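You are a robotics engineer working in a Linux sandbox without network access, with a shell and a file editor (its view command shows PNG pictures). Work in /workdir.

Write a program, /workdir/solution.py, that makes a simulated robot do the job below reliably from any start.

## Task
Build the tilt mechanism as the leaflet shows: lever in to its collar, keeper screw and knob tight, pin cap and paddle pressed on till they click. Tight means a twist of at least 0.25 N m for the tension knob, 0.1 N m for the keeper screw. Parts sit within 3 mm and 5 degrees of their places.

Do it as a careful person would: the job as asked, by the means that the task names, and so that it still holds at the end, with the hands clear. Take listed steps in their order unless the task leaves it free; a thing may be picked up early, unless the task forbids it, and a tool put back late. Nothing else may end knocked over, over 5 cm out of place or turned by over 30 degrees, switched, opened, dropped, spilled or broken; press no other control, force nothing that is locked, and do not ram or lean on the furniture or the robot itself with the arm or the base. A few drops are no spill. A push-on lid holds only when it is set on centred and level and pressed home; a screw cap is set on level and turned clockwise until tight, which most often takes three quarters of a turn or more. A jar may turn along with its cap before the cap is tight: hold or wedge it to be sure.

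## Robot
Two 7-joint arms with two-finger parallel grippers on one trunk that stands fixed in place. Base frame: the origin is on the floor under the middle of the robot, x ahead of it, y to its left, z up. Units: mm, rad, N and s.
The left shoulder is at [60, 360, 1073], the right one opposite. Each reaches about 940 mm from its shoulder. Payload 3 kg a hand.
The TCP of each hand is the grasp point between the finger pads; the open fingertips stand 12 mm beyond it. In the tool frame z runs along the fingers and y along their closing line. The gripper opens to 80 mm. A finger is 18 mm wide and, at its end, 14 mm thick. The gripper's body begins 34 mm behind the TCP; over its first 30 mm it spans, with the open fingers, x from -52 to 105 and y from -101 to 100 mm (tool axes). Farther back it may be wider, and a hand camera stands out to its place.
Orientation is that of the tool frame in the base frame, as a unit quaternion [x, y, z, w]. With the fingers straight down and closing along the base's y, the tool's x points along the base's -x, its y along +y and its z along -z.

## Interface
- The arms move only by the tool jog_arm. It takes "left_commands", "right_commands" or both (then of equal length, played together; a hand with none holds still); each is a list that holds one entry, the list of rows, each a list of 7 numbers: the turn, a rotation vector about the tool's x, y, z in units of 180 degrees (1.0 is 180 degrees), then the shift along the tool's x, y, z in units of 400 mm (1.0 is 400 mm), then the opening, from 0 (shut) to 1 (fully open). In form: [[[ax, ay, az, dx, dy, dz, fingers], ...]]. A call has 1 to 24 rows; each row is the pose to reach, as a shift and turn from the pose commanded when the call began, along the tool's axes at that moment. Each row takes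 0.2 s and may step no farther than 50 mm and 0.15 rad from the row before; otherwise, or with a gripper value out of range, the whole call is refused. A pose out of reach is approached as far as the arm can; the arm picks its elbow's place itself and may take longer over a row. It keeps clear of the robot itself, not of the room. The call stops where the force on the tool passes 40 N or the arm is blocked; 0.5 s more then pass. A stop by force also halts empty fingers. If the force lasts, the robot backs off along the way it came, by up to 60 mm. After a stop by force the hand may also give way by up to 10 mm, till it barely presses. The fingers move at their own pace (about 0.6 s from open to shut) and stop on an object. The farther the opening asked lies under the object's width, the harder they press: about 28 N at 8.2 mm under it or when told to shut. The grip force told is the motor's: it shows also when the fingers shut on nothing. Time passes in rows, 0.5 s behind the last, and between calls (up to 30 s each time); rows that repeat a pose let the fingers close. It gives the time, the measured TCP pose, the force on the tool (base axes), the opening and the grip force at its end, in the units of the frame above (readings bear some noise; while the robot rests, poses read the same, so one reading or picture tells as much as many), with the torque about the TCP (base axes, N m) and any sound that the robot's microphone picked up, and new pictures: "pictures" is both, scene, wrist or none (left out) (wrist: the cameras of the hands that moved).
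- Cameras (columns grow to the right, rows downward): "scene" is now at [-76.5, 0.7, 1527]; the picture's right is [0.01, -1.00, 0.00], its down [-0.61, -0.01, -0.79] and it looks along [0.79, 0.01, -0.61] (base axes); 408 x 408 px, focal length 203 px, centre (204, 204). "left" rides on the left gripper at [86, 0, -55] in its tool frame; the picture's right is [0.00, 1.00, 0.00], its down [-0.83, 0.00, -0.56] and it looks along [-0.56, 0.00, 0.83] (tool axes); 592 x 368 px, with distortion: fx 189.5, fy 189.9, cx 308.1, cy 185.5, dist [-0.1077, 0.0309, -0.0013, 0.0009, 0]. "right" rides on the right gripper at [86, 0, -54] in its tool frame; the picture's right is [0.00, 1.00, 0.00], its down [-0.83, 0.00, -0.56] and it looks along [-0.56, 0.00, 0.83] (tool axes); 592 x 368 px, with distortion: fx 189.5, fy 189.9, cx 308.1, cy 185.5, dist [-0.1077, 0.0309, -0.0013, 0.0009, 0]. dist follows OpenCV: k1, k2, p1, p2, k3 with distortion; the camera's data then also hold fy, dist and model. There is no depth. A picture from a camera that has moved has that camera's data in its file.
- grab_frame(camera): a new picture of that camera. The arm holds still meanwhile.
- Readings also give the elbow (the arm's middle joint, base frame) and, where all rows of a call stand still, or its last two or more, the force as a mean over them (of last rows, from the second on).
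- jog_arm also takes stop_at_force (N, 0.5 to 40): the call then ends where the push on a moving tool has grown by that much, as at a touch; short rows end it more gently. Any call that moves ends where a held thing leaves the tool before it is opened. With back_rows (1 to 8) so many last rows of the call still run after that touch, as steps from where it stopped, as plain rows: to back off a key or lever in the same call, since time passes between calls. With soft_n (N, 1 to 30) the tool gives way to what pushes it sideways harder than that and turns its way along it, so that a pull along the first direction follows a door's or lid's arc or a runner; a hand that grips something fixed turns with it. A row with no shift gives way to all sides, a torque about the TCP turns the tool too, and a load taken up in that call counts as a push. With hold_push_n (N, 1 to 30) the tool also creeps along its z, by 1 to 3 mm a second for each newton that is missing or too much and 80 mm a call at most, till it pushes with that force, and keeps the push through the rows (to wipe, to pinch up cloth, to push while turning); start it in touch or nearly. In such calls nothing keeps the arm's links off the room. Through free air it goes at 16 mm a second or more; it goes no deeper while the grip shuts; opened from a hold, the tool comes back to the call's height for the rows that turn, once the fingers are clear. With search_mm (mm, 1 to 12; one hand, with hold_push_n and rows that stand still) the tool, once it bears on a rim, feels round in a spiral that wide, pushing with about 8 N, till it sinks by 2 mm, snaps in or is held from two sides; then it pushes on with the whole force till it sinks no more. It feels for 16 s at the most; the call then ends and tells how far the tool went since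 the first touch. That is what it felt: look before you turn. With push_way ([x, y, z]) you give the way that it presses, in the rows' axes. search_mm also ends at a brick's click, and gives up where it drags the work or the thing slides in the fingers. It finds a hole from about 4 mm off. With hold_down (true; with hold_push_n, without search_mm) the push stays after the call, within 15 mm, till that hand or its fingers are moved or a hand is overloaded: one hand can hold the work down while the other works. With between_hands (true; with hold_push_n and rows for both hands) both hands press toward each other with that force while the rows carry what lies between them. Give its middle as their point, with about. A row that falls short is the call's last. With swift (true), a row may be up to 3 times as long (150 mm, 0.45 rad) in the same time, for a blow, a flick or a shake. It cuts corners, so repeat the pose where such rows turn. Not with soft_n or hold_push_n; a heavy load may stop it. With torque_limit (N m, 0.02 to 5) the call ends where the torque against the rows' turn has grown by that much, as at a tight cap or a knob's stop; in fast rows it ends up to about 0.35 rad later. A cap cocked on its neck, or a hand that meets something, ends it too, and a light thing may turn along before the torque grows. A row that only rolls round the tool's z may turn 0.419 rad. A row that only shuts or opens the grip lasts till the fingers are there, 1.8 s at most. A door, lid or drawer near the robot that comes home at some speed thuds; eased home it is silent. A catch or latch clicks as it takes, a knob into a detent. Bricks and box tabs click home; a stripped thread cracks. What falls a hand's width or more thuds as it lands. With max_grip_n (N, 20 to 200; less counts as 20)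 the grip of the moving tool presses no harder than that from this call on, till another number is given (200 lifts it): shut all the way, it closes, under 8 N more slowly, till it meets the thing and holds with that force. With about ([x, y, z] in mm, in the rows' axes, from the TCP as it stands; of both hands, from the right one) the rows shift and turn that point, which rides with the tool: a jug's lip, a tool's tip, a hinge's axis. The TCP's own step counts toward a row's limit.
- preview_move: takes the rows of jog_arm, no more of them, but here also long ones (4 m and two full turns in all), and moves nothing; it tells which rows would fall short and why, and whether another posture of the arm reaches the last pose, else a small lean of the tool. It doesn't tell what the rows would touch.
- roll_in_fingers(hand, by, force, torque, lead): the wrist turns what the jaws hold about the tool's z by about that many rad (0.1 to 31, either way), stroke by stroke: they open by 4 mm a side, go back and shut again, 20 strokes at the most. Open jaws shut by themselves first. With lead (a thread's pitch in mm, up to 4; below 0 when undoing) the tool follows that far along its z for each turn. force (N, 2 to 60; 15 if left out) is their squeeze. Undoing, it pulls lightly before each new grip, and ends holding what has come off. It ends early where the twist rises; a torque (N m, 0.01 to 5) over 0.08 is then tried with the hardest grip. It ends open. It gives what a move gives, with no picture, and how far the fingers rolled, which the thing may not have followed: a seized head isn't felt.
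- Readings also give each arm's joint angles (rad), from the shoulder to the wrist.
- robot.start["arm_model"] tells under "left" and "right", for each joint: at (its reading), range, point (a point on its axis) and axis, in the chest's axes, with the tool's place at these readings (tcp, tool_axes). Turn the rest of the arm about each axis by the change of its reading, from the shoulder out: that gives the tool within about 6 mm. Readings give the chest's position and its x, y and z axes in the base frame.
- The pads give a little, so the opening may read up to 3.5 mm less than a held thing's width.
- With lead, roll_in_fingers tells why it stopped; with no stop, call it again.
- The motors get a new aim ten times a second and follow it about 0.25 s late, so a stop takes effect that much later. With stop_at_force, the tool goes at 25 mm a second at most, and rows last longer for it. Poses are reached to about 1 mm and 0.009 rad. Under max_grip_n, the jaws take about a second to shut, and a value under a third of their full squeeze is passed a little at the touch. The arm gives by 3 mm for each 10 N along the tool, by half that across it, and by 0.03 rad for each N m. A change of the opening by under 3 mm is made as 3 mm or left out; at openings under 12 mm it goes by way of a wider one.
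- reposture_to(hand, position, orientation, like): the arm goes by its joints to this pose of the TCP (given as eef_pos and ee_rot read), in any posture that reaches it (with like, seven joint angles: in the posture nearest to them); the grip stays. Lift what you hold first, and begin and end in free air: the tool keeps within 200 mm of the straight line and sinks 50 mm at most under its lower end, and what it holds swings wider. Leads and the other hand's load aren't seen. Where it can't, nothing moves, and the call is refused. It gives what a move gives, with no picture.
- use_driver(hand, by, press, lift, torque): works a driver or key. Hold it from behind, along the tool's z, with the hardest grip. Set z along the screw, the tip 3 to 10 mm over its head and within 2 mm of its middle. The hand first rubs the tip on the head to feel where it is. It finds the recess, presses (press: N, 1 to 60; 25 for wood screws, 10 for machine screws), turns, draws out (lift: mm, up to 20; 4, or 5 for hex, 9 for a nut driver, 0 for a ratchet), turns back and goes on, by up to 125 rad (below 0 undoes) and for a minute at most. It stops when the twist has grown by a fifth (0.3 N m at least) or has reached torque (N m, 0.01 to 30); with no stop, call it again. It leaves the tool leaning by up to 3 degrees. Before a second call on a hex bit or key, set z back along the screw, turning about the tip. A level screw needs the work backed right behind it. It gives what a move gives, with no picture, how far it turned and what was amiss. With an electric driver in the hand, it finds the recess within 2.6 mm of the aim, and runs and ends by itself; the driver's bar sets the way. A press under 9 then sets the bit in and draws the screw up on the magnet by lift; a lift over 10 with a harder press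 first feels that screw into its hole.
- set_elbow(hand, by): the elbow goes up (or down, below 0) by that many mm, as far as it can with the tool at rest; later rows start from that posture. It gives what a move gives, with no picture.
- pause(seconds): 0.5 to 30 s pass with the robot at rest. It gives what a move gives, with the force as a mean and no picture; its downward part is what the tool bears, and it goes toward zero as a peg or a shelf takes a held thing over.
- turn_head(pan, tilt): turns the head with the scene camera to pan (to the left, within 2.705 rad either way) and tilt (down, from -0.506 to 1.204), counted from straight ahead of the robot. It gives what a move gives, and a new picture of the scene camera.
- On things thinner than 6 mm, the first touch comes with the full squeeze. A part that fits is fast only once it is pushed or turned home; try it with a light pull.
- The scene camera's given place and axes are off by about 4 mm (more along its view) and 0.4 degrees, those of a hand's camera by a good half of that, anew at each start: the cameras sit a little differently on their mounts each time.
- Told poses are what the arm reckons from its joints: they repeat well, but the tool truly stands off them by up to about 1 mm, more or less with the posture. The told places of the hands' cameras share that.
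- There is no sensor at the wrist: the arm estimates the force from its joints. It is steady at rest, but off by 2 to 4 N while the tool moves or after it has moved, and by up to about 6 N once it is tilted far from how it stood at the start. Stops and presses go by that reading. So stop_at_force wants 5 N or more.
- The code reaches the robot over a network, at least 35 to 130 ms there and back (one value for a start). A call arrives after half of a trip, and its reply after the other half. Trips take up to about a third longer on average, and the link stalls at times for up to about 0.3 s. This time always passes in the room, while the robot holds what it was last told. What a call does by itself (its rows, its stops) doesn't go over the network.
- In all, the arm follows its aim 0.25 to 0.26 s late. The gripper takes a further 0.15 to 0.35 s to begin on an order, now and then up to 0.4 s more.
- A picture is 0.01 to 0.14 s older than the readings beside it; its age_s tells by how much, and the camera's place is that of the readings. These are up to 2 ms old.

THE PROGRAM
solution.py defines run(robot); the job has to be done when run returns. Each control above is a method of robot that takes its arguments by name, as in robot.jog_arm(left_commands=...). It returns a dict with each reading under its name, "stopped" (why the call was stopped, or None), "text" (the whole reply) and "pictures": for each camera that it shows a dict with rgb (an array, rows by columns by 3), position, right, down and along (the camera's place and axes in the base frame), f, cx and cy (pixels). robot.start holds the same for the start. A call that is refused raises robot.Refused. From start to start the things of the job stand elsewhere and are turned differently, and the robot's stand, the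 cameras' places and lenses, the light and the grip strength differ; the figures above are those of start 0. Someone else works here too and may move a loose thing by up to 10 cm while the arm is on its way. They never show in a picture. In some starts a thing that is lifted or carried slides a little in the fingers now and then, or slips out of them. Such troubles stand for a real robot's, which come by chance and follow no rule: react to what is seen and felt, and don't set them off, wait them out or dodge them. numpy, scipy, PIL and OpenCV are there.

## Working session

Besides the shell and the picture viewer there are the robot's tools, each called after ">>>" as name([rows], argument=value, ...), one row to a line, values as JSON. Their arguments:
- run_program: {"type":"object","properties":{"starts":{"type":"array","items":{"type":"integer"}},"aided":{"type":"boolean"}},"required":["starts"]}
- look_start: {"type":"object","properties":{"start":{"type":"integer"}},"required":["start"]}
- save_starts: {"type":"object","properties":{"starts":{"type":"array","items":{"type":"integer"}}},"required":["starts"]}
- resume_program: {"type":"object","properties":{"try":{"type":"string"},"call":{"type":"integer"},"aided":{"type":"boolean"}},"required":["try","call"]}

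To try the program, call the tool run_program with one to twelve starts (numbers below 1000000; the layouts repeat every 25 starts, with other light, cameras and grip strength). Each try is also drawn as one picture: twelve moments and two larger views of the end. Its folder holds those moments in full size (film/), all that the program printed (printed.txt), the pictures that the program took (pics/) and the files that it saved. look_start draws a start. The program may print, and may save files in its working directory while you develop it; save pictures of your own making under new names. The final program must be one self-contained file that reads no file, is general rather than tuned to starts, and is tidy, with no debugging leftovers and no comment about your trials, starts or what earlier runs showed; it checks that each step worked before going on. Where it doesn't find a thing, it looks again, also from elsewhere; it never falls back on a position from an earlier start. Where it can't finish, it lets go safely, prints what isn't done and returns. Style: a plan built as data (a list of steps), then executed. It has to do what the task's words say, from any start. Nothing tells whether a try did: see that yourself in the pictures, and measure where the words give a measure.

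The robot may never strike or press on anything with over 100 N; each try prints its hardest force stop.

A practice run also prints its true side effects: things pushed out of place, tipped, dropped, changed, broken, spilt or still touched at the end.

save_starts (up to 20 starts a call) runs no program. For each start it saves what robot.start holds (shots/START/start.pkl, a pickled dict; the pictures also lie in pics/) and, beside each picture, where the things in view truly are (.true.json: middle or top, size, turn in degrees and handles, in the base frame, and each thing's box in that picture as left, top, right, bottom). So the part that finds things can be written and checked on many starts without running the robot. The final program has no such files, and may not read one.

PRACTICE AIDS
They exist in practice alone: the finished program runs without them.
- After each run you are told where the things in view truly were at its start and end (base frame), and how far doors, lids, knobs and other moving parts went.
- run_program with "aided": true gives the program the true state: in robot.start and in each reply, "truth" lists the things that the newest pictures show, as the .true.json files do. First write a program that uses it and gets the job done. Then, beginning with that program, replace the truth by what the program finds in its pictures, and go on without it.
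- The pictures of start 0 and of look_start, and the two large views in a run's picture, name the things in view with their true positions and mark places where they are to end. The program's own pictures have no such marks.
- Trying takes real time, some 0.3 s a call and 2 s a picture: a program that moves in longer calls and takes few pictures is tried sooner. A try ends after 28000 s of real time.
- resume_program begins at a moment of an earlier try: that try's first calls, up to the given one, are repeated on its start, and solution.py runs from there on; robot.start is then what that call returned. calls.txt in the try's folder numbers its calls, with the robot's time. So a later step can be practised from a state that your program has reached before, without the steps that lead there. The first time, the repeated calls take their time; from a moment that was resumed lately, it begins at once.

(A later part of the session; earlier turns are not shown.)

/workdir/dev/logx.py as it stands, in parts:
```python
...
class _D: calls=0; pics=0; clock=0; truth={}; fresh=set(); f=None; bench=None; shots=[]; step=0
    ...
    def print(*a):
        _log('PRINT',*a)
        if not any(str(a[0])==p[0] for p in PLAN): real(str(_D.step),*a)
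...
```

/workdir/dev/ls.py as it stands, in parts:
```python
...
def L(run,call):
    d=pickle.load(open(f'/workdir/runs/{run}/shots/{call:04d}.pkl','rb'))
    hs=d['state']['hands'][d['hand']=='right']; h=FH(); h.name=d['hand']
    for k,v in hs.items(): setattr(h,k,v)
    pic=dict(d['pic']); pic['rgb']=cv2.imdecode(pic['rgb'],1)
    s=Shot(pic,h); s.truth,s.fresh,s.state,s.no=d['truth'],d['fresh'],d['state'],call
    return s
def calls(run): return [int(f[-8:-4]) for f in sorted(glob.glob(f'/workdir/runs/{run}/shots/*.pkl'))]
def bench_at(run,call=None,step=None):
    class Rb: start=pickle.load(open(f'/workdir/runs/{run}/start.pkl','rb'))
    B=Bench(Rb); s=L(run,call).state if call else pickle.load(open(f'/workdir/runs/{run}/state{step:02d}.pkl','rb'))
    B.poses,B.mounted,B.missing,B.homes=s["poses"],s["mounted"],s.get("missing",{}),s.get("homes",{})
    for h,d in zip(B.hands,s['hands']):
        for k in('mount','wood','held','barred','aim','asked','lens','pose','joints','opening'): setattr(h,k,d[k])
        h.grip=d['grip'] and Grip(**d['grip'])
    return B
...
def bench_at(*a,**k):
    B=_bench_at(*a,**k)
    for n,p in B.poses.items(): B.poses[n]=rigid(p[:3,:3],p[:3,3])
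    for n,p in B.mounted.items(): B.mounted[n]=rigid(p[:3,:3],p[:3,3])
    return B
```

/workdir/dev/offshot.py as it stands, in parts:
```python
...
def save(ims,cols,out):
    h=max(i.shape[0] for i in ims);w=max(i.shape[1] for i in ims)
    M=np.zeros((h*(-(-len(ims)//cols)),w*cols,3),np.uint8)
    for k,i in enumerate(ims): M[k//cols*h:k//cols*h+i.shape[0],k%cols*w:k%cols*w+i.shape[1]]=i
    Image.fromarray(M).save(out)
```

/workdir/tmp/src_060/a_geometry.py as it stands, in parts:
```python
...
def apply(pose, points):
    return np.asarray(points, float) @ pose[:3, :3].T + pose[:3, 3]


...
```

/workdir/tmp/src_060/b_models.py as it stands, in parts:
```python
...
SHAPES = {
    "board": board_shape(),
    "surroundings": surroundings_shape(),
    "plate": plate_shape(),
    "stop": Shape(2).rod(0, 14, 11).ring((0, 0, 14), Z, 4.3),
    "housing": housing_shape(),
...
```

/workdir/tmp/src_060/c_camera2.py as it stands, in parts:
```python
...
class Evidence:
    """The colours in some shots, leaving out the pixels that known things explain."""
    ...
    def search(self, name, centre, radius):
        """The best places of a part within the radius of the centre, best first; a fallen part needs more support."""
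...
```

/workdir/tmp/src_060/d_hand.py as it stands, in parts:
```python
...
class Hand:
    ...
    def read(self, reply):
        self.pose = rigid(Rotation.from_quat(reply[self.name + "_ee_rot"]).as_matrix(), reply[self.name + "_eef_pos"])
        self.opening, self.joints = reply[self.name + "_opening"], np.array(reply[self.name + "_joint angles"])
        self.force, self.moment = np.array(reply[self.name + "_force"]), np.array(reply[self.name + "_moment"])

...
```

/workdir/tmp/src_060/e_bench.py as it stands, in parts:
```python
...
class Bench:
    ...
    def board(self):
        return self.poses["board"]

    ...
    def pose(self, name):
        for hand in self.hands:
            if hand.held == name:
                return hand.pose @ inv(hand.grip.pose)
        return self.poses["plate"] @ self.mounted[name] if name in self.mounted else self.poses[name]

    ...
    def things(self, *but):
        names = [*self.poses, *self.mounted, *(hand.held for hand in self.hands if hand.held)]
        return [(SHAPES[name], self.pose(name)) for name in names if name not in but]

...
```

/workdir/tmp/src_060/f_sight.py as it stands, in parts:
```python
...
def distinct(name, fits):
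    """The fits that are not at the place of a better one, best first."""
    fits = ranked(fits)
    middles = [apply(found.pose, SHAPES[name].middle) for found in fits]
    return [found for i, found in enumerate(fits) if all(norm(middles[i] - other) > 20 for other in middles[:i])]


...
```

```bash
cd /workdir && cat src/g_moves.py && cat src/b_parts.py
```

```text
# ---------------------------------------------------------------- choosing grips, picking up and setting down

@dataclass(eq=False)
class Place:
    """Where a part is taken or let go."""
    pose: np.ndarray
    shifts: np.ndarray  # from that pose to where the part comes from, in the base frame
    play: float  # how much wider than the part the fingers stand
    leans: tuple = (0,)  # how far the part may lean when it is let go, as shares of the angle at which it would fall over
    scoops: list = field(default_factory=list)  # further grips for the part as it lies here
    rated: dict = field(default_factory=dict)


@dataclass
class Move:
    cost: float
    hand: Hand
    name: str
    grip: Grip
    source: np.ndarray  # the part's pose, turned as the grip wants it
    target: Place


def on_floor(pose):
    return Place(pose, np.outer((0, 20, 50), Z), 12)


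def in_seat(bench, name):
    seat, way = bench.seat(name), np.array(PARTS[name].way, float)
    return Place(seat, np.linspace(way[-1], way[0], 3) @ seat[:3, :3].T, 8)


def slid(tool, step):
    """The tool moved by as much of the step as lets the open fingers slide past what is between them."""
    return shift(step - tool[:3, 1] * (tool[:3, 1] @ step)) @ tool


def leaning(name, pose, grip, share):
    """The part tipped so that the hand stands more upright, by a share of the angle at which it would fall over."""
    corners, middle = apply(pose, SHAPES[name].corners), apply(pose, SHAPES[name].middle)
    side, feet = unit((pose @ grip.pose)[:3, 2] * (1, 1, 0) + 1e-6 * X), corners[corners[:, 2] < corners[:, 2].min() + 1]
    edge = feet[(feet @ side).argmax()]
    degrees = share * np.clip(np.degrees(np.arctan2((edge - middle) @ side, middle[2] - edge[2])), 0, 56)
    return grounded(name, about(pose, edge, turn(np.cross(Z, side), degrees)), edge[2] + 0.22 * degrees)


def access(bench, hand, name, grip, place, cloud):
    """The cost of having a part in the grip at the place, and its pose there with the best of its turns."""
    if (hand, grip) not in place.rated:
        turned = [place.pose @ spin for spin in PARTS[name].turns]
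        for share in place.leans:
            poses = [leaning(name, pose, grip, share) if share else pose for pose in turned]
            ways = [[slid(pose @ grip.pose, step) for step in place.shifts] for pose in poses]
            ways = [[way[0], way[0] @ shift(0, 0, -40), *way[1:]] for way in ways]
            slant = [grip.rough * 2 * (1 + way[0][2, 2] + 2 * abs(way[0][2, 1])) for way in ways]
            best, cost = bench.rate(hand, ways, grip.width + min(place.play, grip.play), cloud, slant)
            place.rated[hand, grip] = cost + 4 * share, None if best is None else poses[best]
            if best is not None:
                break
    return place.rated[hand, grip]


def from_above(name, grip, place):
    """Whether the hand would come anywhere near from above."""
    return ((place.pose[2, :3] @ PARTS[name].turns[:, :3, :3]) @ grip.pose[:3, 2]).min() < 0.8 * place.leans[-1] - 0.2


def transfer(bench, hands, name, source, target, rough, cloud):
    """The cheapest move of a part from one place to another, or None."""
    best, same_side_up = None, (source.pose[2, :3] @ PARTS[name].turns[:, :3, :3] @ target.pose[2, :3]).max() > 0.8
    for grip, hand in itertools.product(sorted(PARTS[name].grips + source.scoops * int(same_side_up), key=lambda g: g.cost), hands):
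        if best and best.cost < grip.cost + 1.5:
            break
        if grip.hand not in (None, hand.name):
            continue
        if grip.rough and not (rough and from_above(name, grip, source) and from_above(name, grip, target)):
            continue
        cost = grip.cost
        for place in sorted((source, target), key=lambda p: -len(p.rated)):
            cost += access(bench, hand, name, grip, place, cloud)[0] if cost < np.inf else 0
        if cost < (best.cost if best else np.inf):
            best = Move(cost, hand, name, grip, source.rated[hand, grip][1], target)
    return best


def scoops(bench, name, cloud):
    """Rough grips on a small part from whichever side has room; it may turn as the fingers close."""
    pose, shape, hand, found = bench.poses[name], SHAPES[name], bench.left, []
    corners, cloud = apply(pose, shape.corners), cloud[norm(cloud - pose[:3, 3]) < 330]
    centre = (corners.min(0) + corners.max(0)) / 2
    for yaw, pitch, x in itertools.product(range(0, 360, 15), (0, -15, 15, -30, 30, -45), (0, 4, -4, 7, -7)):
        tool = turn(Z, yaw) @ turn(Y, pitch) @ DOWN
        across = (corners - centre) @ tool[:3, 1]
        width = np.ptp(across)
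        tool = shift(centre) @ tool @ shift(x, (across.min() + across.max()) / 2, -9.6)
        rise = max(1 - bench.headroom(hand.shape(width + 8), tool), 0)
        tool = shift(0, 0, rise) @ tool
        room = min(gap(hand.shape(width + 8), shift(0, 0, up) @ tool, cloud) for up in (0, 20))
        if rise < 0.15 * np.ptp(corners[:, 2]) and room > 1 and hand.shape(width + 8).distance(apply(inv(tool), corners)).min() > 1:
            cost = 2 + abs(pitch) / 15 + abs(x) / 4 + 2 * width / shape.size.min() + 4 / (room + 1)
            found.append(Grip(inv(pose) @ tool, width, cost, True, width - shape.size.min() / 2, 8 + 4 * (room > 4)))
    return sorted(found, key=lambda grip: grip.cost)[:80]


def free_spots(bench, name):
    """Spots that are free and away from the work; roomy, near ones on the side of the part's hand come first."""
    spots = apply(bench.board, list(itertools.product(range(-150, 61, 10), range(-550, 551, 10), [0])))
    spots[:, 2] = floor(bench.board, spots)
    radius = np.ptp(apply(resting(name, *PARTS[name].rests[0]), SHAPES[name].corners), axis=0)[:2].min() / 2
    room = np.minimum(cKDTree(bench.points(name)[:, :2]).query(spots[:, :2])[0], np.abs(beyond(bench.board, spots)) + 15) - radius
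    across = np.maximum(-bench.hand_for(name).side * spots[:, 1] + spots[:, 0] - 760, 0)
    merit = np.minimum(room, 70) - 0.08 * norm(spots - bench.middle(name)) - 0.5 * across
    merit[(room < 24) | (norm(spots - (bench.board @ WORK)[:3, 3]) < 190 + radius)] = -np.inf
    for _ in range(6):
        if merit.max() > -np.inf:
            spot = spots[merit.argmax()]
            merit[norm(spots - spot) < 60] = -np.inf
            yield spot


def free_poses(bench, name, spot, rests):
    """The poses in which a part can lie at the spot."""
    shape, cloud = SHAPES[name], bench.points(name)
    for rest in rests:
        for yaw in range(0, 1 if PARTS[name].spin < 180 and abs(rest[0]) == 90 else 360, 30):
            pose = shift(spot) @ turn(Z, yaw) @ resting(name, *rest)
            if gap(shape, pose, cloud) > 15 and np.ptp(floor(bench.board, apply(pose, shape.corners), -4)) == 0:
                yield pose


def routes(bench, name, source, onward, poses, cloud):
    """Yields the cheapest first move of the routes that stop over at one, two, three of the poses; None where there is none."""
    own, stations, goals, rough = bench.hand_for(name), [on_floor(pose) for pose in poses], [(onward, 0)], False
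    while True:
        reached = {}
        for station, (goal, rest) in itertools.product(stations, goals):
            move = station not in reached and transfer(bench, [own], name, station, goal or station, rough, cloud)
            if move:
                reached[station] = move.cost + rest
        goals = [(replace(station, leans=(0, 0.5, 0.8), rated={}), rest) for station, rest in sorted(reached.items(), key=lambda r: r[1])]
        moves = ((transfer(bench, [own, own.other], name, source, goal, True, cloud), rest) for goal, rest in goals)
        moves = itertools.islice((replace(move, cost=move.cost + rest) for move, rest in moves if move), 6)
        yield min(moves, key=lambda move: move.cost, default=None)
        stations, rough = [station for station in stations if station not in reached], True


def stopover(bench, name, onward, cloud):
    """The first of the fewest moves after which a part's own hand can take it to the onward place; or None."""
    source = replace(on_floor(bench.poses[name]), scoops=scoops(bench, name, cloud) if name in PEBBLES else [])
    for place, hands, rough in [(source, bench.hands, True)] + [(onward, [bench.hand_for(name)], False)] * bool(onward):
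        if not transfer(bench, hands, name, place, place, rough, cloud):
            return None
    proper, others = ([routes(bench, name, source, onward, free_poses(bench, name, spot, rests), cloud) for spot in free_spots(bench, name)]
                      for rests in (PARTS[name].rests[:1], PARTS[name].rests))
    return next(filter(None, map(next, proper + others[:3] * 3)), None)


def pick(bench, move):
    """Looks once more from right above, takes the part and lifts it."""
    hand, name, grip = move.hand, move.name, move.grip
    bench.park(hand.other)
    bench.travel(hand, slid(move.source @ grip.pose, 50 * Z), grip.width + grip.play)
    found = Evidence([hand.look()], bench.board, bench.things(name)).refit(name, move.source)
    if found.support < 0.1:
        hand.barred.append(move.source @ grip.pose)
        raise Trouble(f"the {name} is no longer where it was")
    bench.poses[name], tool = found.pose, found.pose @ grip.pose
    bench.homes.setdefault(name, found.pose)
    hand.feel(slid(tool, 40 * Z), slid(tool, 8 * Z), step=5)
    hand.feel(tool)
    arrived = norm(hand.pose[:3, 3] - tool[:3, 3]) < 2.5
    if arrived:
        hand.fingers(grip.squeeze)
    if not (arrived and hand.bears(grip)):
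        hand.barred.append(tool)
        hand.fingers(grip.width + grip.play)
        hand.feel(slid(hand.aim, 50 * Z), force=12, step=5)
        raise Trouble(f"the {hand.name} hand did not get hold of the {name}")
    x, _, z = (inv(tool) @ hand.pose)[:3, 3]
    hand.held, hand.move, hand.grip = name, replace(move, source=found.pose), replace(grip, pose=grip.pose @ shift(x, 0, z))
    del bench.poses[name]
    hand.line(shift(0, 0, 25) @ hand.aim, step=6)
    if not hand.bears(grip):
        raise Trouble(f"the {name} did not stay in the {hand.name} hand")


def approach(bench, hand, place):
    """Carries the load to where its way into the place begins; returns the turn that it has there."""
    cost, pose = access(bench, hand, hand.held, hand.move.grip, replace(place, rated={}), bench.cloud(hand))
    if cost == np.inf:
        raise Trouble(f"there is no room to place the {hand.held}")
    bench.travel(hand, shift(place.shifts[-1]) @ pose @ hand.grip.pose)
    return inv(place.pose) @ pose


def let_go(hand):
    hand.fingers(hand.grip.width + min(hand.grip.play, 8))
    hand.held = hand.grip = None
    hand.feel(hand.aim @ shift(0, 0, -45), force=12, step=5)


def set_down(bench, hand, place):
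    name = hand.held
    spin = approach(bench, hand, replace(place, shifts=place.shifts[:2]))
    check_load(bench, hand, hand.look())
    hand.feel(shift(0, 0, -4) @ place.pose @ spin @ hand.grip.pose, force=10 if name == "plate" else 5)
    bench.poses[name] = place.pose
    let_go(hand)


def movable(bench, *but):
    return [name for name in ("stop", "housing", "cap", "spring", "sleeve", "knob", "keeper", "screw", "paddle")
            if name in bench.poses and name not in but]


def direct_move(bench, name, target, hands, gone=()):
    """The move that takes a part straight to the target if the things named in gone were away, or None."""
    return transfer(bench, hands, name, on_floor(bench.poses[name]), replace(target, rated={}), False, bench.points(name, *gone))


def next_move(bench, name, target, hands, gone=()):
    """The move that takes a part to the target, else one that brings it to a better place first; or None."""
    loose = bench.points(name, "plate", "board", *bench.mounted, *gone)
    if target and min(gap(SHAPES[name], shift(step) @ target.pose, loose) for step in target.shifts) < 2:
        return None
    direct = target and direct_move(bench, name, target, hands, gone)
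    leans = PARTS[name].rests[0] == UPRIGHT and 6 < angle(bench.poses[name][:3, 2], Z) < 45
    if direct and not leans and direct.hand.failures(direct.source @ direct.grip.pose) < 2:
        return direct
    return stopover(bench, name, target and replace(target, rated={}), bench.points(name, *gone)) or direct


def in_the_way(bench, name, target, hands, waiting, planner):
    """The part without which, and without the nearer ones, the planner finds a move; or None."""
    ends = [bench.middle(name)] + ([target.pose[:3, 3]] if target else [])
    others = sorted(movable(bench, name, *waiting), key=lambda other: norm(bench.middle(other) - ends).min())[:4]
    if planner is next_move and "gas lift" in set(bench.poses) - {name, *waiting}:  # last, as it may roll outside its cradle
        others.append("gas lift")
    return next((other for i, other in enumerate(others) if planner(bench, name, target, hands, others[:i + 1])), None)


def fetch(bench, name, target=None, waiting=()):
    """Takes a part in a grip that suits the target or, without one, some free place; returns the move.

    Where no grip does, the part or its neighbours are moved first.
    """
    for _ in range(6):
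        locate(bench, name)
        hands = bench.hands if name == "plate" else [bench.hand_for(name)]
        move, blocker = next_move(bench, name, target, hands), None
        if not move or (target and move.grip.cost >= AWKWARD):
            blocker = in_the_way(bench, name, target, hands, waiting, direct_move if move else next_move)
        if blocker and (not move or next_move(bench, blocker, None, ())):
            set_aside(bench, blocker, (name, *waiting))
            continue
        if not move:
            break
        pick(bench, move)
        if not target or move.target.pose is target.pose:
            return move
        set_down(bench, move.hand, move.target)
    raise Trouble(f"there is no way to take the {name}")


def set_aside(bench, name, waiting=()):
    move = fetch(bench, name, waiting=waiting)
    set_down(bench, move.hand, move.target)


# ---------------------------------------------------------------- the parts: how they look, lie, are held and go in

@dataclass(eq=False)
class Grip:
    pose: np.ndarray  # the tool in the part's frame
    width: float
    cost: float = 0
    rough: bool = False  # good only for moving the part to a better place
    doubt: float = 0  # how much narrower than width the part may turn out between the fingers
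    play: float = 12  # how much wider the fingers stand as they come down
    squeeze: float = 0  # the opening asked to hold the part
    hand: str = None  # the only hand that may use it


@dataclass
class Part:
    hand: str
    paints: list  # colours, each with the range of z that has it
    rests: list  # how it may lie: the slope of its z and its spin about it; the proper way comes first
    spin: float  # it is the same when turned about its z by this much
    grips: list
    way: list = ()  # the shifts from its seat through which it goes in
    home: float = 3  # how far short of the way's last point it may stop
    plain: float = 0.3  # the least share of its edges that shows when it is in its seat
    cradle: np.ndarray = None  # where the board keeps it
    pace: float = 2  # its step into the seat, in mm a row
    push: float = 9  # the force at which it counts as held up on its way in
    stray: tuple = (X, Y)  # the ways in which it may be off when it is held up, the likelier one first
    give: float = 0  # how much farther short it may stop after each try to the side

    @cached_property
    def turns(self):
        return np.array([turn(Z, degrees) for degrees in np.arange(0, 360, self.spin)])


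def grips(z, width, pitches, spins=(0,), at=(0, 0), x=0, back=0, cost=0, **kind):
    """Grips across a part at the height z, the first pitch and spin being the best. Pitch 0 is from its top."""
    return [Grip(shift(*at, z) @ turn(Z, spin) @ turn(Y, pitch) @ DOWN @ shift(x, 0, -back), width,
                 cost + 0.7 * i + 0.1 * j, **kind) for i, pitch in enumerate(pitches) for j, spin in enumerate(spins)]


def any_way(name, closing, width, centres, backs=(9,), xs=(0,)):
    """Rough grips from all round a closing line; of each kind of value the first is the best."""
    hand, cloud = gripper_shape(width + 7), SHAPES[name].cloud
    found = [Grip(shift(centre) @ swing(Y, sign * unit(closing)) @ turn(Y, pitch) @ DOWN @ shift(x, 0, -back), width, AWKWARD + i + j + k, True, 2, 7)
             for (i, centre), (j, back), (k, x) in itertools.product(*map(enumerate, (centres, backs, xs)))
             for sign in (1, -1)[:1 + (PARTS[name].spin == 360)] for pitch in range(0, 360, 15)]
    return [grip for grip in found if hand.distance(apply(inv(grip.pose), cloud)).min() > 1]


def along(*heights):
    return np.outer(heights, Z)


def straight(start, end=0):
    return [(0, 0, start), (0, 0, end)]


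def lowest(name, pose):
    return apply(pose, SHAPES[name].corners)[:, 2].min()


def grounded(name, pose, height):
    return shift(0, 0, height - lowest(name, pose)) @ pose


def resting(name, slope, spin):
    """The pose of a part that lies on a floor at the origin."""
    pose = turn(Y, 90 - slope) @ turn(Z, spin)
    return grounded(name, shift(-apply(pose, SHAPES[name].middle)) @ pose, 0)


DRIVER = "screwdriver"
PEBBLES = ("stop", "cap", "washer", "knob", "keeper", "screw")  # small and solid enough to be taken from any side
AWKWARD = 7  # grips of this cost are the last resort
UPRIGHT, LYING, INVERTED, SIDES = (90, 0), (0, 0), (-90, 0), [(0, 90), (0, -90), (0, 180)]
DARK, GREY = [("dark", 0, 999)], [("grey", 0, 999)]
SOFT = {"squeeze": 18.8, "doubt": 2}
TUMBLED = (45, -45, 60, -60, 90, -90, 135, -135)

# In the order in which they are looked for: what is easy to tell comes first.
PARTS = {
    "plate": Part("left", [("dark", 19, 21)], [UPRIGHT], 360,
                  grips(55, 66, (0, -12, 12, -24, 24), (0, 180), at=(-5, 0))),
    "gas lift": Part("right", [("grey", 0, 85), ("dark", 85, 200)], [LYING], 7.5,
                     grips(128, 49, (90, -90)) + grips(137, 49, (90, -90), cost=1.5), straight(36), 8, stray=(2 * X, 2 * Y), cradle=frame(-Y, (-78, -140, 28))),
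    "housing": Part("left", DARK, [UPRIGHT, *SIDES, INVERTED, (-49, 0), (-38, 180)], 360,
                    grips(66, 39, (0,), (90, 270, 75, 105, 255, 285), at=(SOCKET, 0))
                    + grips(68, 39, (-15, -28, 15), (90, 270), at=(SOCKET, 0), cost=1)
                    + grips(68, 39, (0, -15, -28), (45, 135, 225, 315, 0, 180), at=(SOCKET, 0), cost=2, rough=True)
                    + grips(69, 39, TUMBLED[:4], (90, 270), at=(SOCKET, 0), cost=4), straight(68), plain=0.17, stray=(1.3 * Y, 0.6 * Y)),
    DRIVER: Part("right", [("red", 104, 126), ("dark", 126, 192)], [(4, 0)], 7.5,
                 grips(149, 33, (-107, -100), back=8, hand="right")
                 + grips(180, 33, (60, 50), back=8, hand="left") + grips(180, 33, (-60, -50), (180,), back=8, hand="left")),
    "paddle": Part("right", DARK, [LYING, (0, 90)], 180,
                   grips(12, 15, (90, 75), (0, 5, -5, 7, -7), back=9)
                   + grips(55, 42.6, (90, -90, 75, -75), back=8, cost=2, rough=True), straight(30), 12, 0.2),
    "lever": Part("right", DARK, [(-2, 0)], 7.5, grips(118, 7.6, (90, 75), back=6.5) + grips(118, 7.6, (90, -90), back=9.5, cost=2),
                  straight(86), 2, 0.4, stray=(2.8 * X, 1.6 * Y), cradle=frame(-Y, (-139, -80, 14))),
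    "pin": Part("left", GREY, [(3, 0)], 15, grips(85, 15.8, (-50, -60, -70), x=-5.7, back=8.7)
                + grips(50, 7.8, (-90, 90), back=8, cost=2, rough=True), straight(90), 4, 0.35, stray=(2 * X, 1.4 * Y), cradle=frame(Y, (-134, 275.3, 14))),
    "washer": Part("left", GREY, [UPRIGHT], 15, grips(11, 34.2, (0,)) + grips(13.4, 34.2, (0,), cost=2), straight(24), 6,
                   cradle=shift(-5, 325, 7)),
    "stop": Part("left", [("red", 0, 99)], [UPRIGHT, LYING], 7.5,
                 grips(15, 22, (0,), **SOFT) + grips(16.3, 22, (-15, -28, 15), cost=1, rough=True, **SOFT)
                 + grips(7, 22, (60, -60, 90), back=7, cost=3, rough=True, **SOFT), straight(50), 8),
    "cap": Part("right", [("orange", 0, 99)], [UPRIGHT, LYING, INVERTED], 15,
                grips(17, 16.8, (-28,)) + grips(16.5, 16.8, (0, -15, 15), cost=1, rough=True)
                + grips(11, 16.8, (-75, -60), back=9, cost=3) + grips(9, 16.8, (60, 90), back=9, cost=4, rough=True)
                + grips(-0.3, 16.8, (152, -152, 160, -160), cost=4, rough=True), straight(22), 6, 0.36),
    "keeper": Part("right", GREY, [UPRIGHT, *SIDES, INVERTED, (56, 0), (-54, 0)], 360,
                   grips(38, 25.3, (-10, -20, -30), (-90,), at=(-13.5, 0)) + grips(38, 25.3, (10, 20), (90,), at=(-13.5, 0), cost=2)
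                   + grips(36, 15.2, (0, -20, 20), (0, 180), at=(-13.5, 0), cost=2, rough=True)
                   + grips(33, 25.3, (-60, 60, -90, 90), (-90, 90), at=(-13.5, 0), back=9, cost=4, rough=True),
                   [(0, 1.5, 26), (0, 1.5, 9), (0, 0, 6), (0, 0, 0)], 2.6, 0.4, pace=1.2, stray=(1.5 * Y, 0.8 * X)),
    "sleeve": Part("left", GREY, [UPRIGHT, LYING], 15,
                   grips(36, 46, (0, -15, -28, 15)) + grips(26, 46, TUMBLED, back=6, cost=3), straight(64), 8),
    "spring": Part("left", GREY, [UPRIGHT, LYING], 15,
                   grips(36, 34, (0, -15, -28, 15)) + grips(28, 34, TUMBLED, back=4, cost=3), straight(64), 2.5),
    "knob": Part("left", DARK, [UPRIGHT, LYING, INVERTED], 15,
                 grips(32, 52.5, (0,), doubt=2) + grips(34, 52.5, (-15, -28, 15), cost=1, rough=True, doubt=2)
                 + grips(28, 52.5, TUMBLED, back=7, cost=3, rough=True, doubt=2), straight(20, 10), 2.5, 0.13),
    "screw": Part("right", [("speck", 0, 99)], [(14, 0), INVERTED], 15,
                  grips(13.4, 9.6, (76,), x=5.5, back=8.3)
                  + [grip for x in (0, 5, -5) for grip in grips(5, 4.7, (155, 180, 205), x=x, back=6.5, cost=2 + abs(x), rough=True)],
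                  [(0.3, 0, 17), (0.3, 0, 10), (0, 0, 7)], 1, pace=0.8, push=6, stray=(0.8 * Y, 0.8 * X), give=0.2),
}

# For parts that have fallen awkwardly: the closing line, the width, and where the pads may lie.
ASIDE = (0, 5, -5)
for part_name, *pinch in [
        ("gas lift", Y, 49, along(124, 108, 140), (2, 8)),
        ("housing", Y, 57.6, [(-30, 0, 30), (-30, 0, 14), (-30, 0, 42), (-55, 0, 30), (-6, 0, 30)], (2, 10)),
        ("housing", X, 39, [(SOCKET, 0, 68)], (4, 9)),
        ("housing", Z, 50.7, [(-4, 0, 25.3), (-4, 18, 25.3), (-4, -18, 25.3)], (4,)),
        (DRIVER, Y, 33, along(149, 175, 125), (8, 3)),
        ("paddle", Y, 15, along(12)),
        ("paddle", Y, 42.6, along(55)),
        ("paddle", X, 15.4, along(55, 68, 12), (2, 10)),
        ("lever", Y, 7.6, along(118, 95, 145, 60, 170, 35), (9.5,), ASIDE),
        ("pin", Y, 7.8, along(60, 40, 20), (9.5,), ASIDE),
        ("pin", Y, 15.8, along(85), (9,), ASIDE),
        ("stop", Y, 22, along(7, 11), (9,), ASIDE),
        ("cap", Y, 16.8, along(9, 13, 4), (9,), ASIDE),
        ("keeper", Y, 15.2, [(-13.5, 0, 30)], (4, 10), ASIDE),
        ("keeper", X, 25.3, [(-13.5, 0, 33)], (9,), ASIDE),
        ("sleeve", Y, 46, along(26, 10), (4, 9)),
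        ("spring", Y, 34, along(28, 11), (4, 9)),
        ("knob", Y, 52.5, along(28, 14), (4, 9)),
        ("screw", Y, 9.6, along(13.4), (9.6,), ASIDE)]:
    PARTS[part_name].grips += any_way(part_name, *pinch)
```

```bash
cd /workdir && export OMP_NUM_THREADS=1 && ls runs/060_start92 | head -30; ls runs/060_start92/pics | head; cat > /tmp/a.py <<'E'
exec(open('/workdir/dev/ls.py').read())
R='060_start92'
B=bench_at(R,step=1); cs=[c for c in calls(R) if c<=19]
shots=[L(R,c) for c in cs]
for s in shots:
    h=getattr(B,s.hand.name); s.hand.wood=h.wood; s.hand.mount=h.mount
truth=shots[-1].truth
print(B.board[:3,3], truth['sleeve'])
print('sleeve pose',B.poses['sleeve'].round(2))
B.poses={n:p for n,p in B.poses.items() if n not in ('sleeve','spring','knob','screw')}
for f in distinct('sleeve',Evidence(shots,B.board,B.things()).search('sleeve',B.board[:3,3],999)):
    print(apply(f.pose,SHAPES['sleeve'].middle).round(), f.pose[:3,2].round(2), round(f.support,2), f.count)
ims=[s.rgb for s in shots[:5]]
im=np.vstack([np.hstack(ims[1:3]),np.hstack(ims[3:5])])
Image.fromarray(im).save('/tmp/o.png')
E
python3 /tmp/a.py
```

```text
calls.txt
film
film.png
log.txt
pics
printed.txt
shots
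solution.py
start.pkl
state00.pkl
state01.pkl
state02.pkl
state03.pkl
state04.pkl
state05.pkl
state06.pkl
state07.pkl
state08.pkl
state15.pkl
state18.pkl
track.txt
000_left.json
000_left.png
000_right.json
000_right.png
000_scene.json
000_scene.png
001_left.json
001_left.png
003_left.json
003_left.png
[761.7 -11.2 749. ] {'name': 'spring sleeve', 'centre': [601.0, 448.0, 764.0], 'size': [46.0, 46.0, 37.0], 'yaw': -129.0, 'tilt': 15, 'foot_top_z': [738.0, 790.0]}
sleeve pose [[  0.9   0.    0.5 940.9]
 [  0.    1.   -0.  243. ]
 [ -0.5   0.    0.9 751.6]
 [  0.    0.    0.    1. ]]
[732. 396. 772.] [ 0.9 -0.4  0. ] 0.21 355
[820. 249. 767.] [ 0. -0.  1.] 0.21 475
[603. 449. 759.] [0.1 0.2 1. ] 0.2 460Traceback (most recent call last):
    typemode, rawmode, color_modes = _fromarray_typemap[typekey]
                                     ~~~~~~~~~~~~~~~~~~^^^^^^^^^
KeyError: ((1, 1, 3), '<f4')

The above exception was the direct cause of the following exception:

Traceback (most recent call last):
  File "/tmp/a.py", line 15, in <module>
    Image.fromarray(im).save('/tmp/o.png')
    ~~~~~~~~~~~~~~~^^^^
TypeError: Cannot handle this data type: (1, 1, 3), <f4
```

View /tmp/o.png

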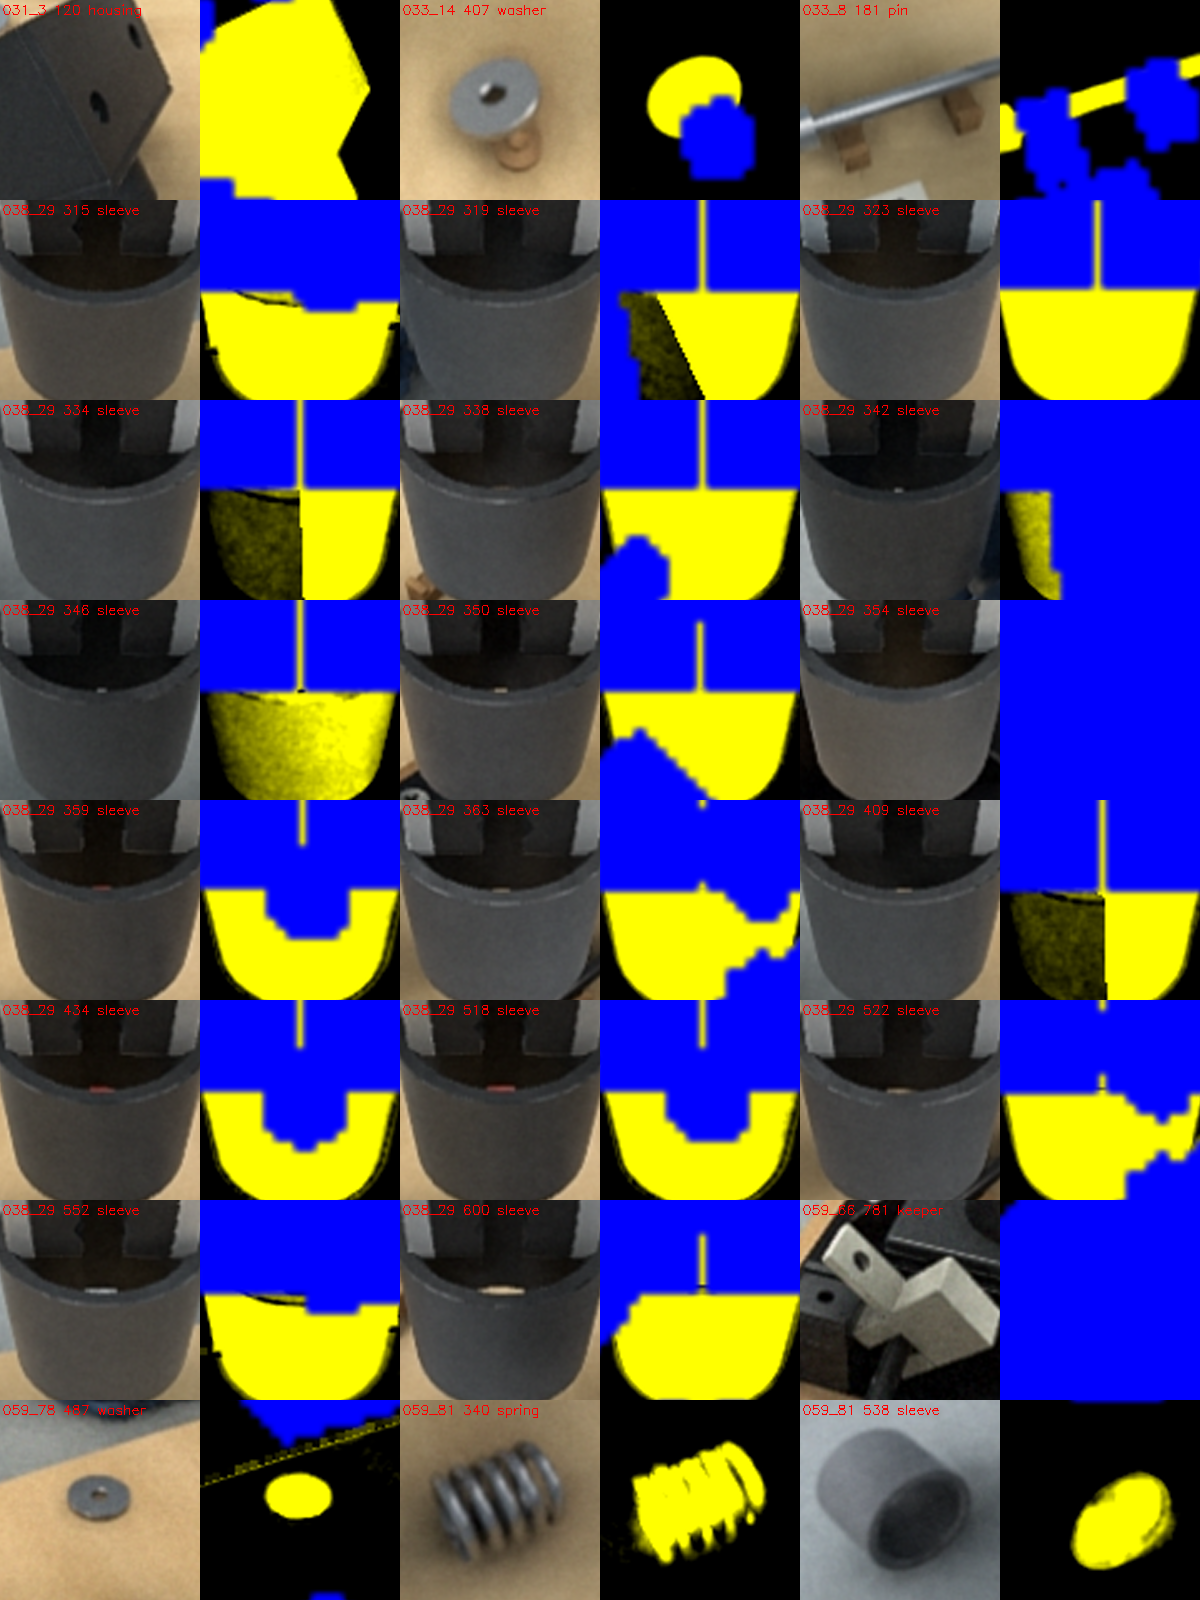

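```bash
cd /workdir && export OMP_NUM_THREADS=1 && cat > /tmp/a.py <<'E'
exec(open('/workdir/dev/ls.py').read())
R='060_start92'
B=bench_at(R,step=1); cs=[c for c in calls(R) if c<=19]
shots=[L(R,c) for c in cs]
for s in shots:
    h=getattr(B,s.hand.name); s.hand.wood=h.wood; s.hand.mount=h.mount
ims=[np.uint8(s.rgb) for s in shots[:5]]
im=np.vstack([np.hstack(ims[1:3]),np.hstack(ims[3:5])])
Image.fromarray(im).save('/tmp/o.png')
E
python3 /tmp/a.py; grep -n -i "sleeve" runs/060_start92/log.txt | cut -c1-170 | head -50
```

```text
36:  20   17.0   SEARCH sleeve 0.21 err[130.7, -51.9, 7.9] tilt 15 | 0.21 err[219.2, -198.6, 3.2] tilt 15 | 0.20 err[2.0, 0.6, -5.2] tilt 15 cpu 1.4
40:  20   17.0   SEARCH sleeve 0.37 err[348.6, -205.5, 3.9] tilt 15 | 0.20 err[2.0, 0.6, -5.2] tilt 15 | 0.06 err[21.7, 19.9, -7.0] tilt 15 cpu 1.1
354: 221  437.6 PRINT set the sleeve over the spring
355: 221  437.6 ==== STEP 8 mount sleeve cpu 46
361: 226  445.0   EXAM sleeve sup 0.41 n 141 err[359.4, -203.7, 9.3] tilt 15
362: 226  445.0   CONFIRM sleeve True err[359.4, -203.7, 9.3] tilt 15 z [0.61, 0.05, 0.79]
363: 226  445.0 TROUBLE there is no way to take the sleeve mount>bring>fetch
364: 226  445.0 PRINT   trouble: there is no way to take the sleeve
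365: 226  445.0 PRINT set the sleeve over the spring
367: 226  445.0 ==== STEP 8 mount sleeve cpu 54
375: 232  462.9   EXAM sleeve sup 0.43 n 165 err[369.2, -203.0, 5.9] tilt 15
376: 232  462.9   CONFIRM sleeve True err[369.2, -203.0, 5.9] tilt 15 z [0.76, 0.06, 0.64]
377: 232  462.9 TROUBLE there is no way to take the sleeve mount>bring>fetch
378: 232  462.9 PRINT   trouble: there is no way to take the sleeve
379: 232  462.9 PRINT set the sleeve over the spring
381: 232  462.9 ==== STEP 8 mount sleeve cpu 63
389: 238  479.1   EXAM sleeve sup 0.52 n 138 err[367.9, -205.4, 4.6] tilt 15
390: 238  479.1   CONFIRM sleeve True err[367.9, -205.4, 4.6] tilt 15 z [0.7, 0.06, 0.71]
391: 238  479.1 TROUBLE there is no way to take the sleeve mount>bring>fetch
392: 238  479.1 PRINT   trouble: there is no way to take the sleeve
393: 238  479.1 PRINT set the sleeve over the spring
395: 238  479.1 ==== STEP 8 mount sleeve cpu 71
403: 244  495.6   EXAM sleeve sup 0.37 n 155 err[368.3, -206.2, 3.2] tilt 15
404: 244  495.6   SEARCH sleeve 0.29 err[362.1, -185.2, -4.6] tilt 15 | 0.17 err[347.0, -196.7, 3.1] tilt 15 | 0.12 err[342.7, -216.8, 3.7] tilt 15 cpu 0.5
407: 246  498.6   EXAM sleeve sup 0.49 n 226 err[368.7, -206.7, 2.9] tilt 15
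408: 246  498.6   EXAM sleeve sup 0.37 n 245 err[369.7, -183.5, 3.3] tilt 15
409: 246  498.6   CONFIRM sleeve True err[368.7, -206.7, 2.9] tilt 15 z [0.65, 0.05, 0.76]
410: 246  498.6 TROUBLE there is no way to take the sleeve mount>bring>fetch
411: 246  498.6 PRINT   trouble: there is no way to take the sleeve
412: 246  498.6 PRINT set the sleeve over the spring
414: 246  498.6 ==== STEP 8 mount sleeve cpu 81
422: 252  515.0   EXAM sleeve sup 0.35 n 160 err[367.9, -210.0, 3.4] tilt 15
423: 252  515.0   SEARCH sleeve 0.18 err[345.2, -195.9, 4.0] tilt 15 | 0.17 err[353.8, -177.8, 6.3] tilt 15 | 0.05 err[330.0, -158.8, 4.8] tilt 15 cpu 0.5
426: 254  520.4   EXAM sleeve sup 0.44 n 227 err[368.0, -210.2, 3.5] tilt 15
427: 254  520.4   EXAM sleeve sup 0.56 n 210 err[353.8, -194.8, 14.5] tilt 15
428: 254  520.4   EXAM sleeve sup 0.43 n 235 err[363.8, -178.3, 8.8] tilt 15
429: 254  520.4   CONFIRM sleeve True err[353.8, -194.8, 14.5] tilt 15 z [0.64, 0.05, 0.76]
430: 254  520.4   PICK sleeve left grip 88 w 46 lean 50 cost 17.1 to [826.1, 227.7, 749.0]
435: 258  531.2   FIT refit sleeve shots [258] sup 0.09 n 117 moved [0.5, 0.5, 0.0] turned [-0.0, 0.0, 0.0] err[354.3, -194.4, 14.5] tilt 15
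436: 258  531.2 TROUBLE the sleeve is no longer where it was mount>bring>fetch>pick>pick
437: 258  531.2 PRINT   trouble: the sleeve is no longer where it was
438: 258  531.2 PRINT set the sleeve over the spring
440: 258  531.2 ==== STEP 8 mount sleeve cpu 87
451: 267  547.1   EXAM sleeve sup 0.44 n 152 err[354.2, -193.0, 14.8] tilt 15
452: 267  547.1   CONFIRM sleeve True err[354.2, -193.0, 14.8] tilt 15 z [0.66, 0.05, 0.75]
453: 267  547.1   PICK sleeve left grip 42 w 46 lean 49 cost 18.5 to [826.1, 227.7, 749.0]
458: 271  558.3   FIT refit sleeve shots [271] sup 0.11 n 117 moved [0.5, 0.3, 0.0] turned [-0.0, 0.0, 0.1] err[354.7, -192.7, 14.8] tilt 15
459: 271  558.3 TROUBLE the sleeve is no longer where it was mount>bring>fetch>pick>pick
460: 271  558.3 PRINT   trouble: the sleeve is no longer where it was
461: 271  558.3 PRINT set the sleeve over the spring
```

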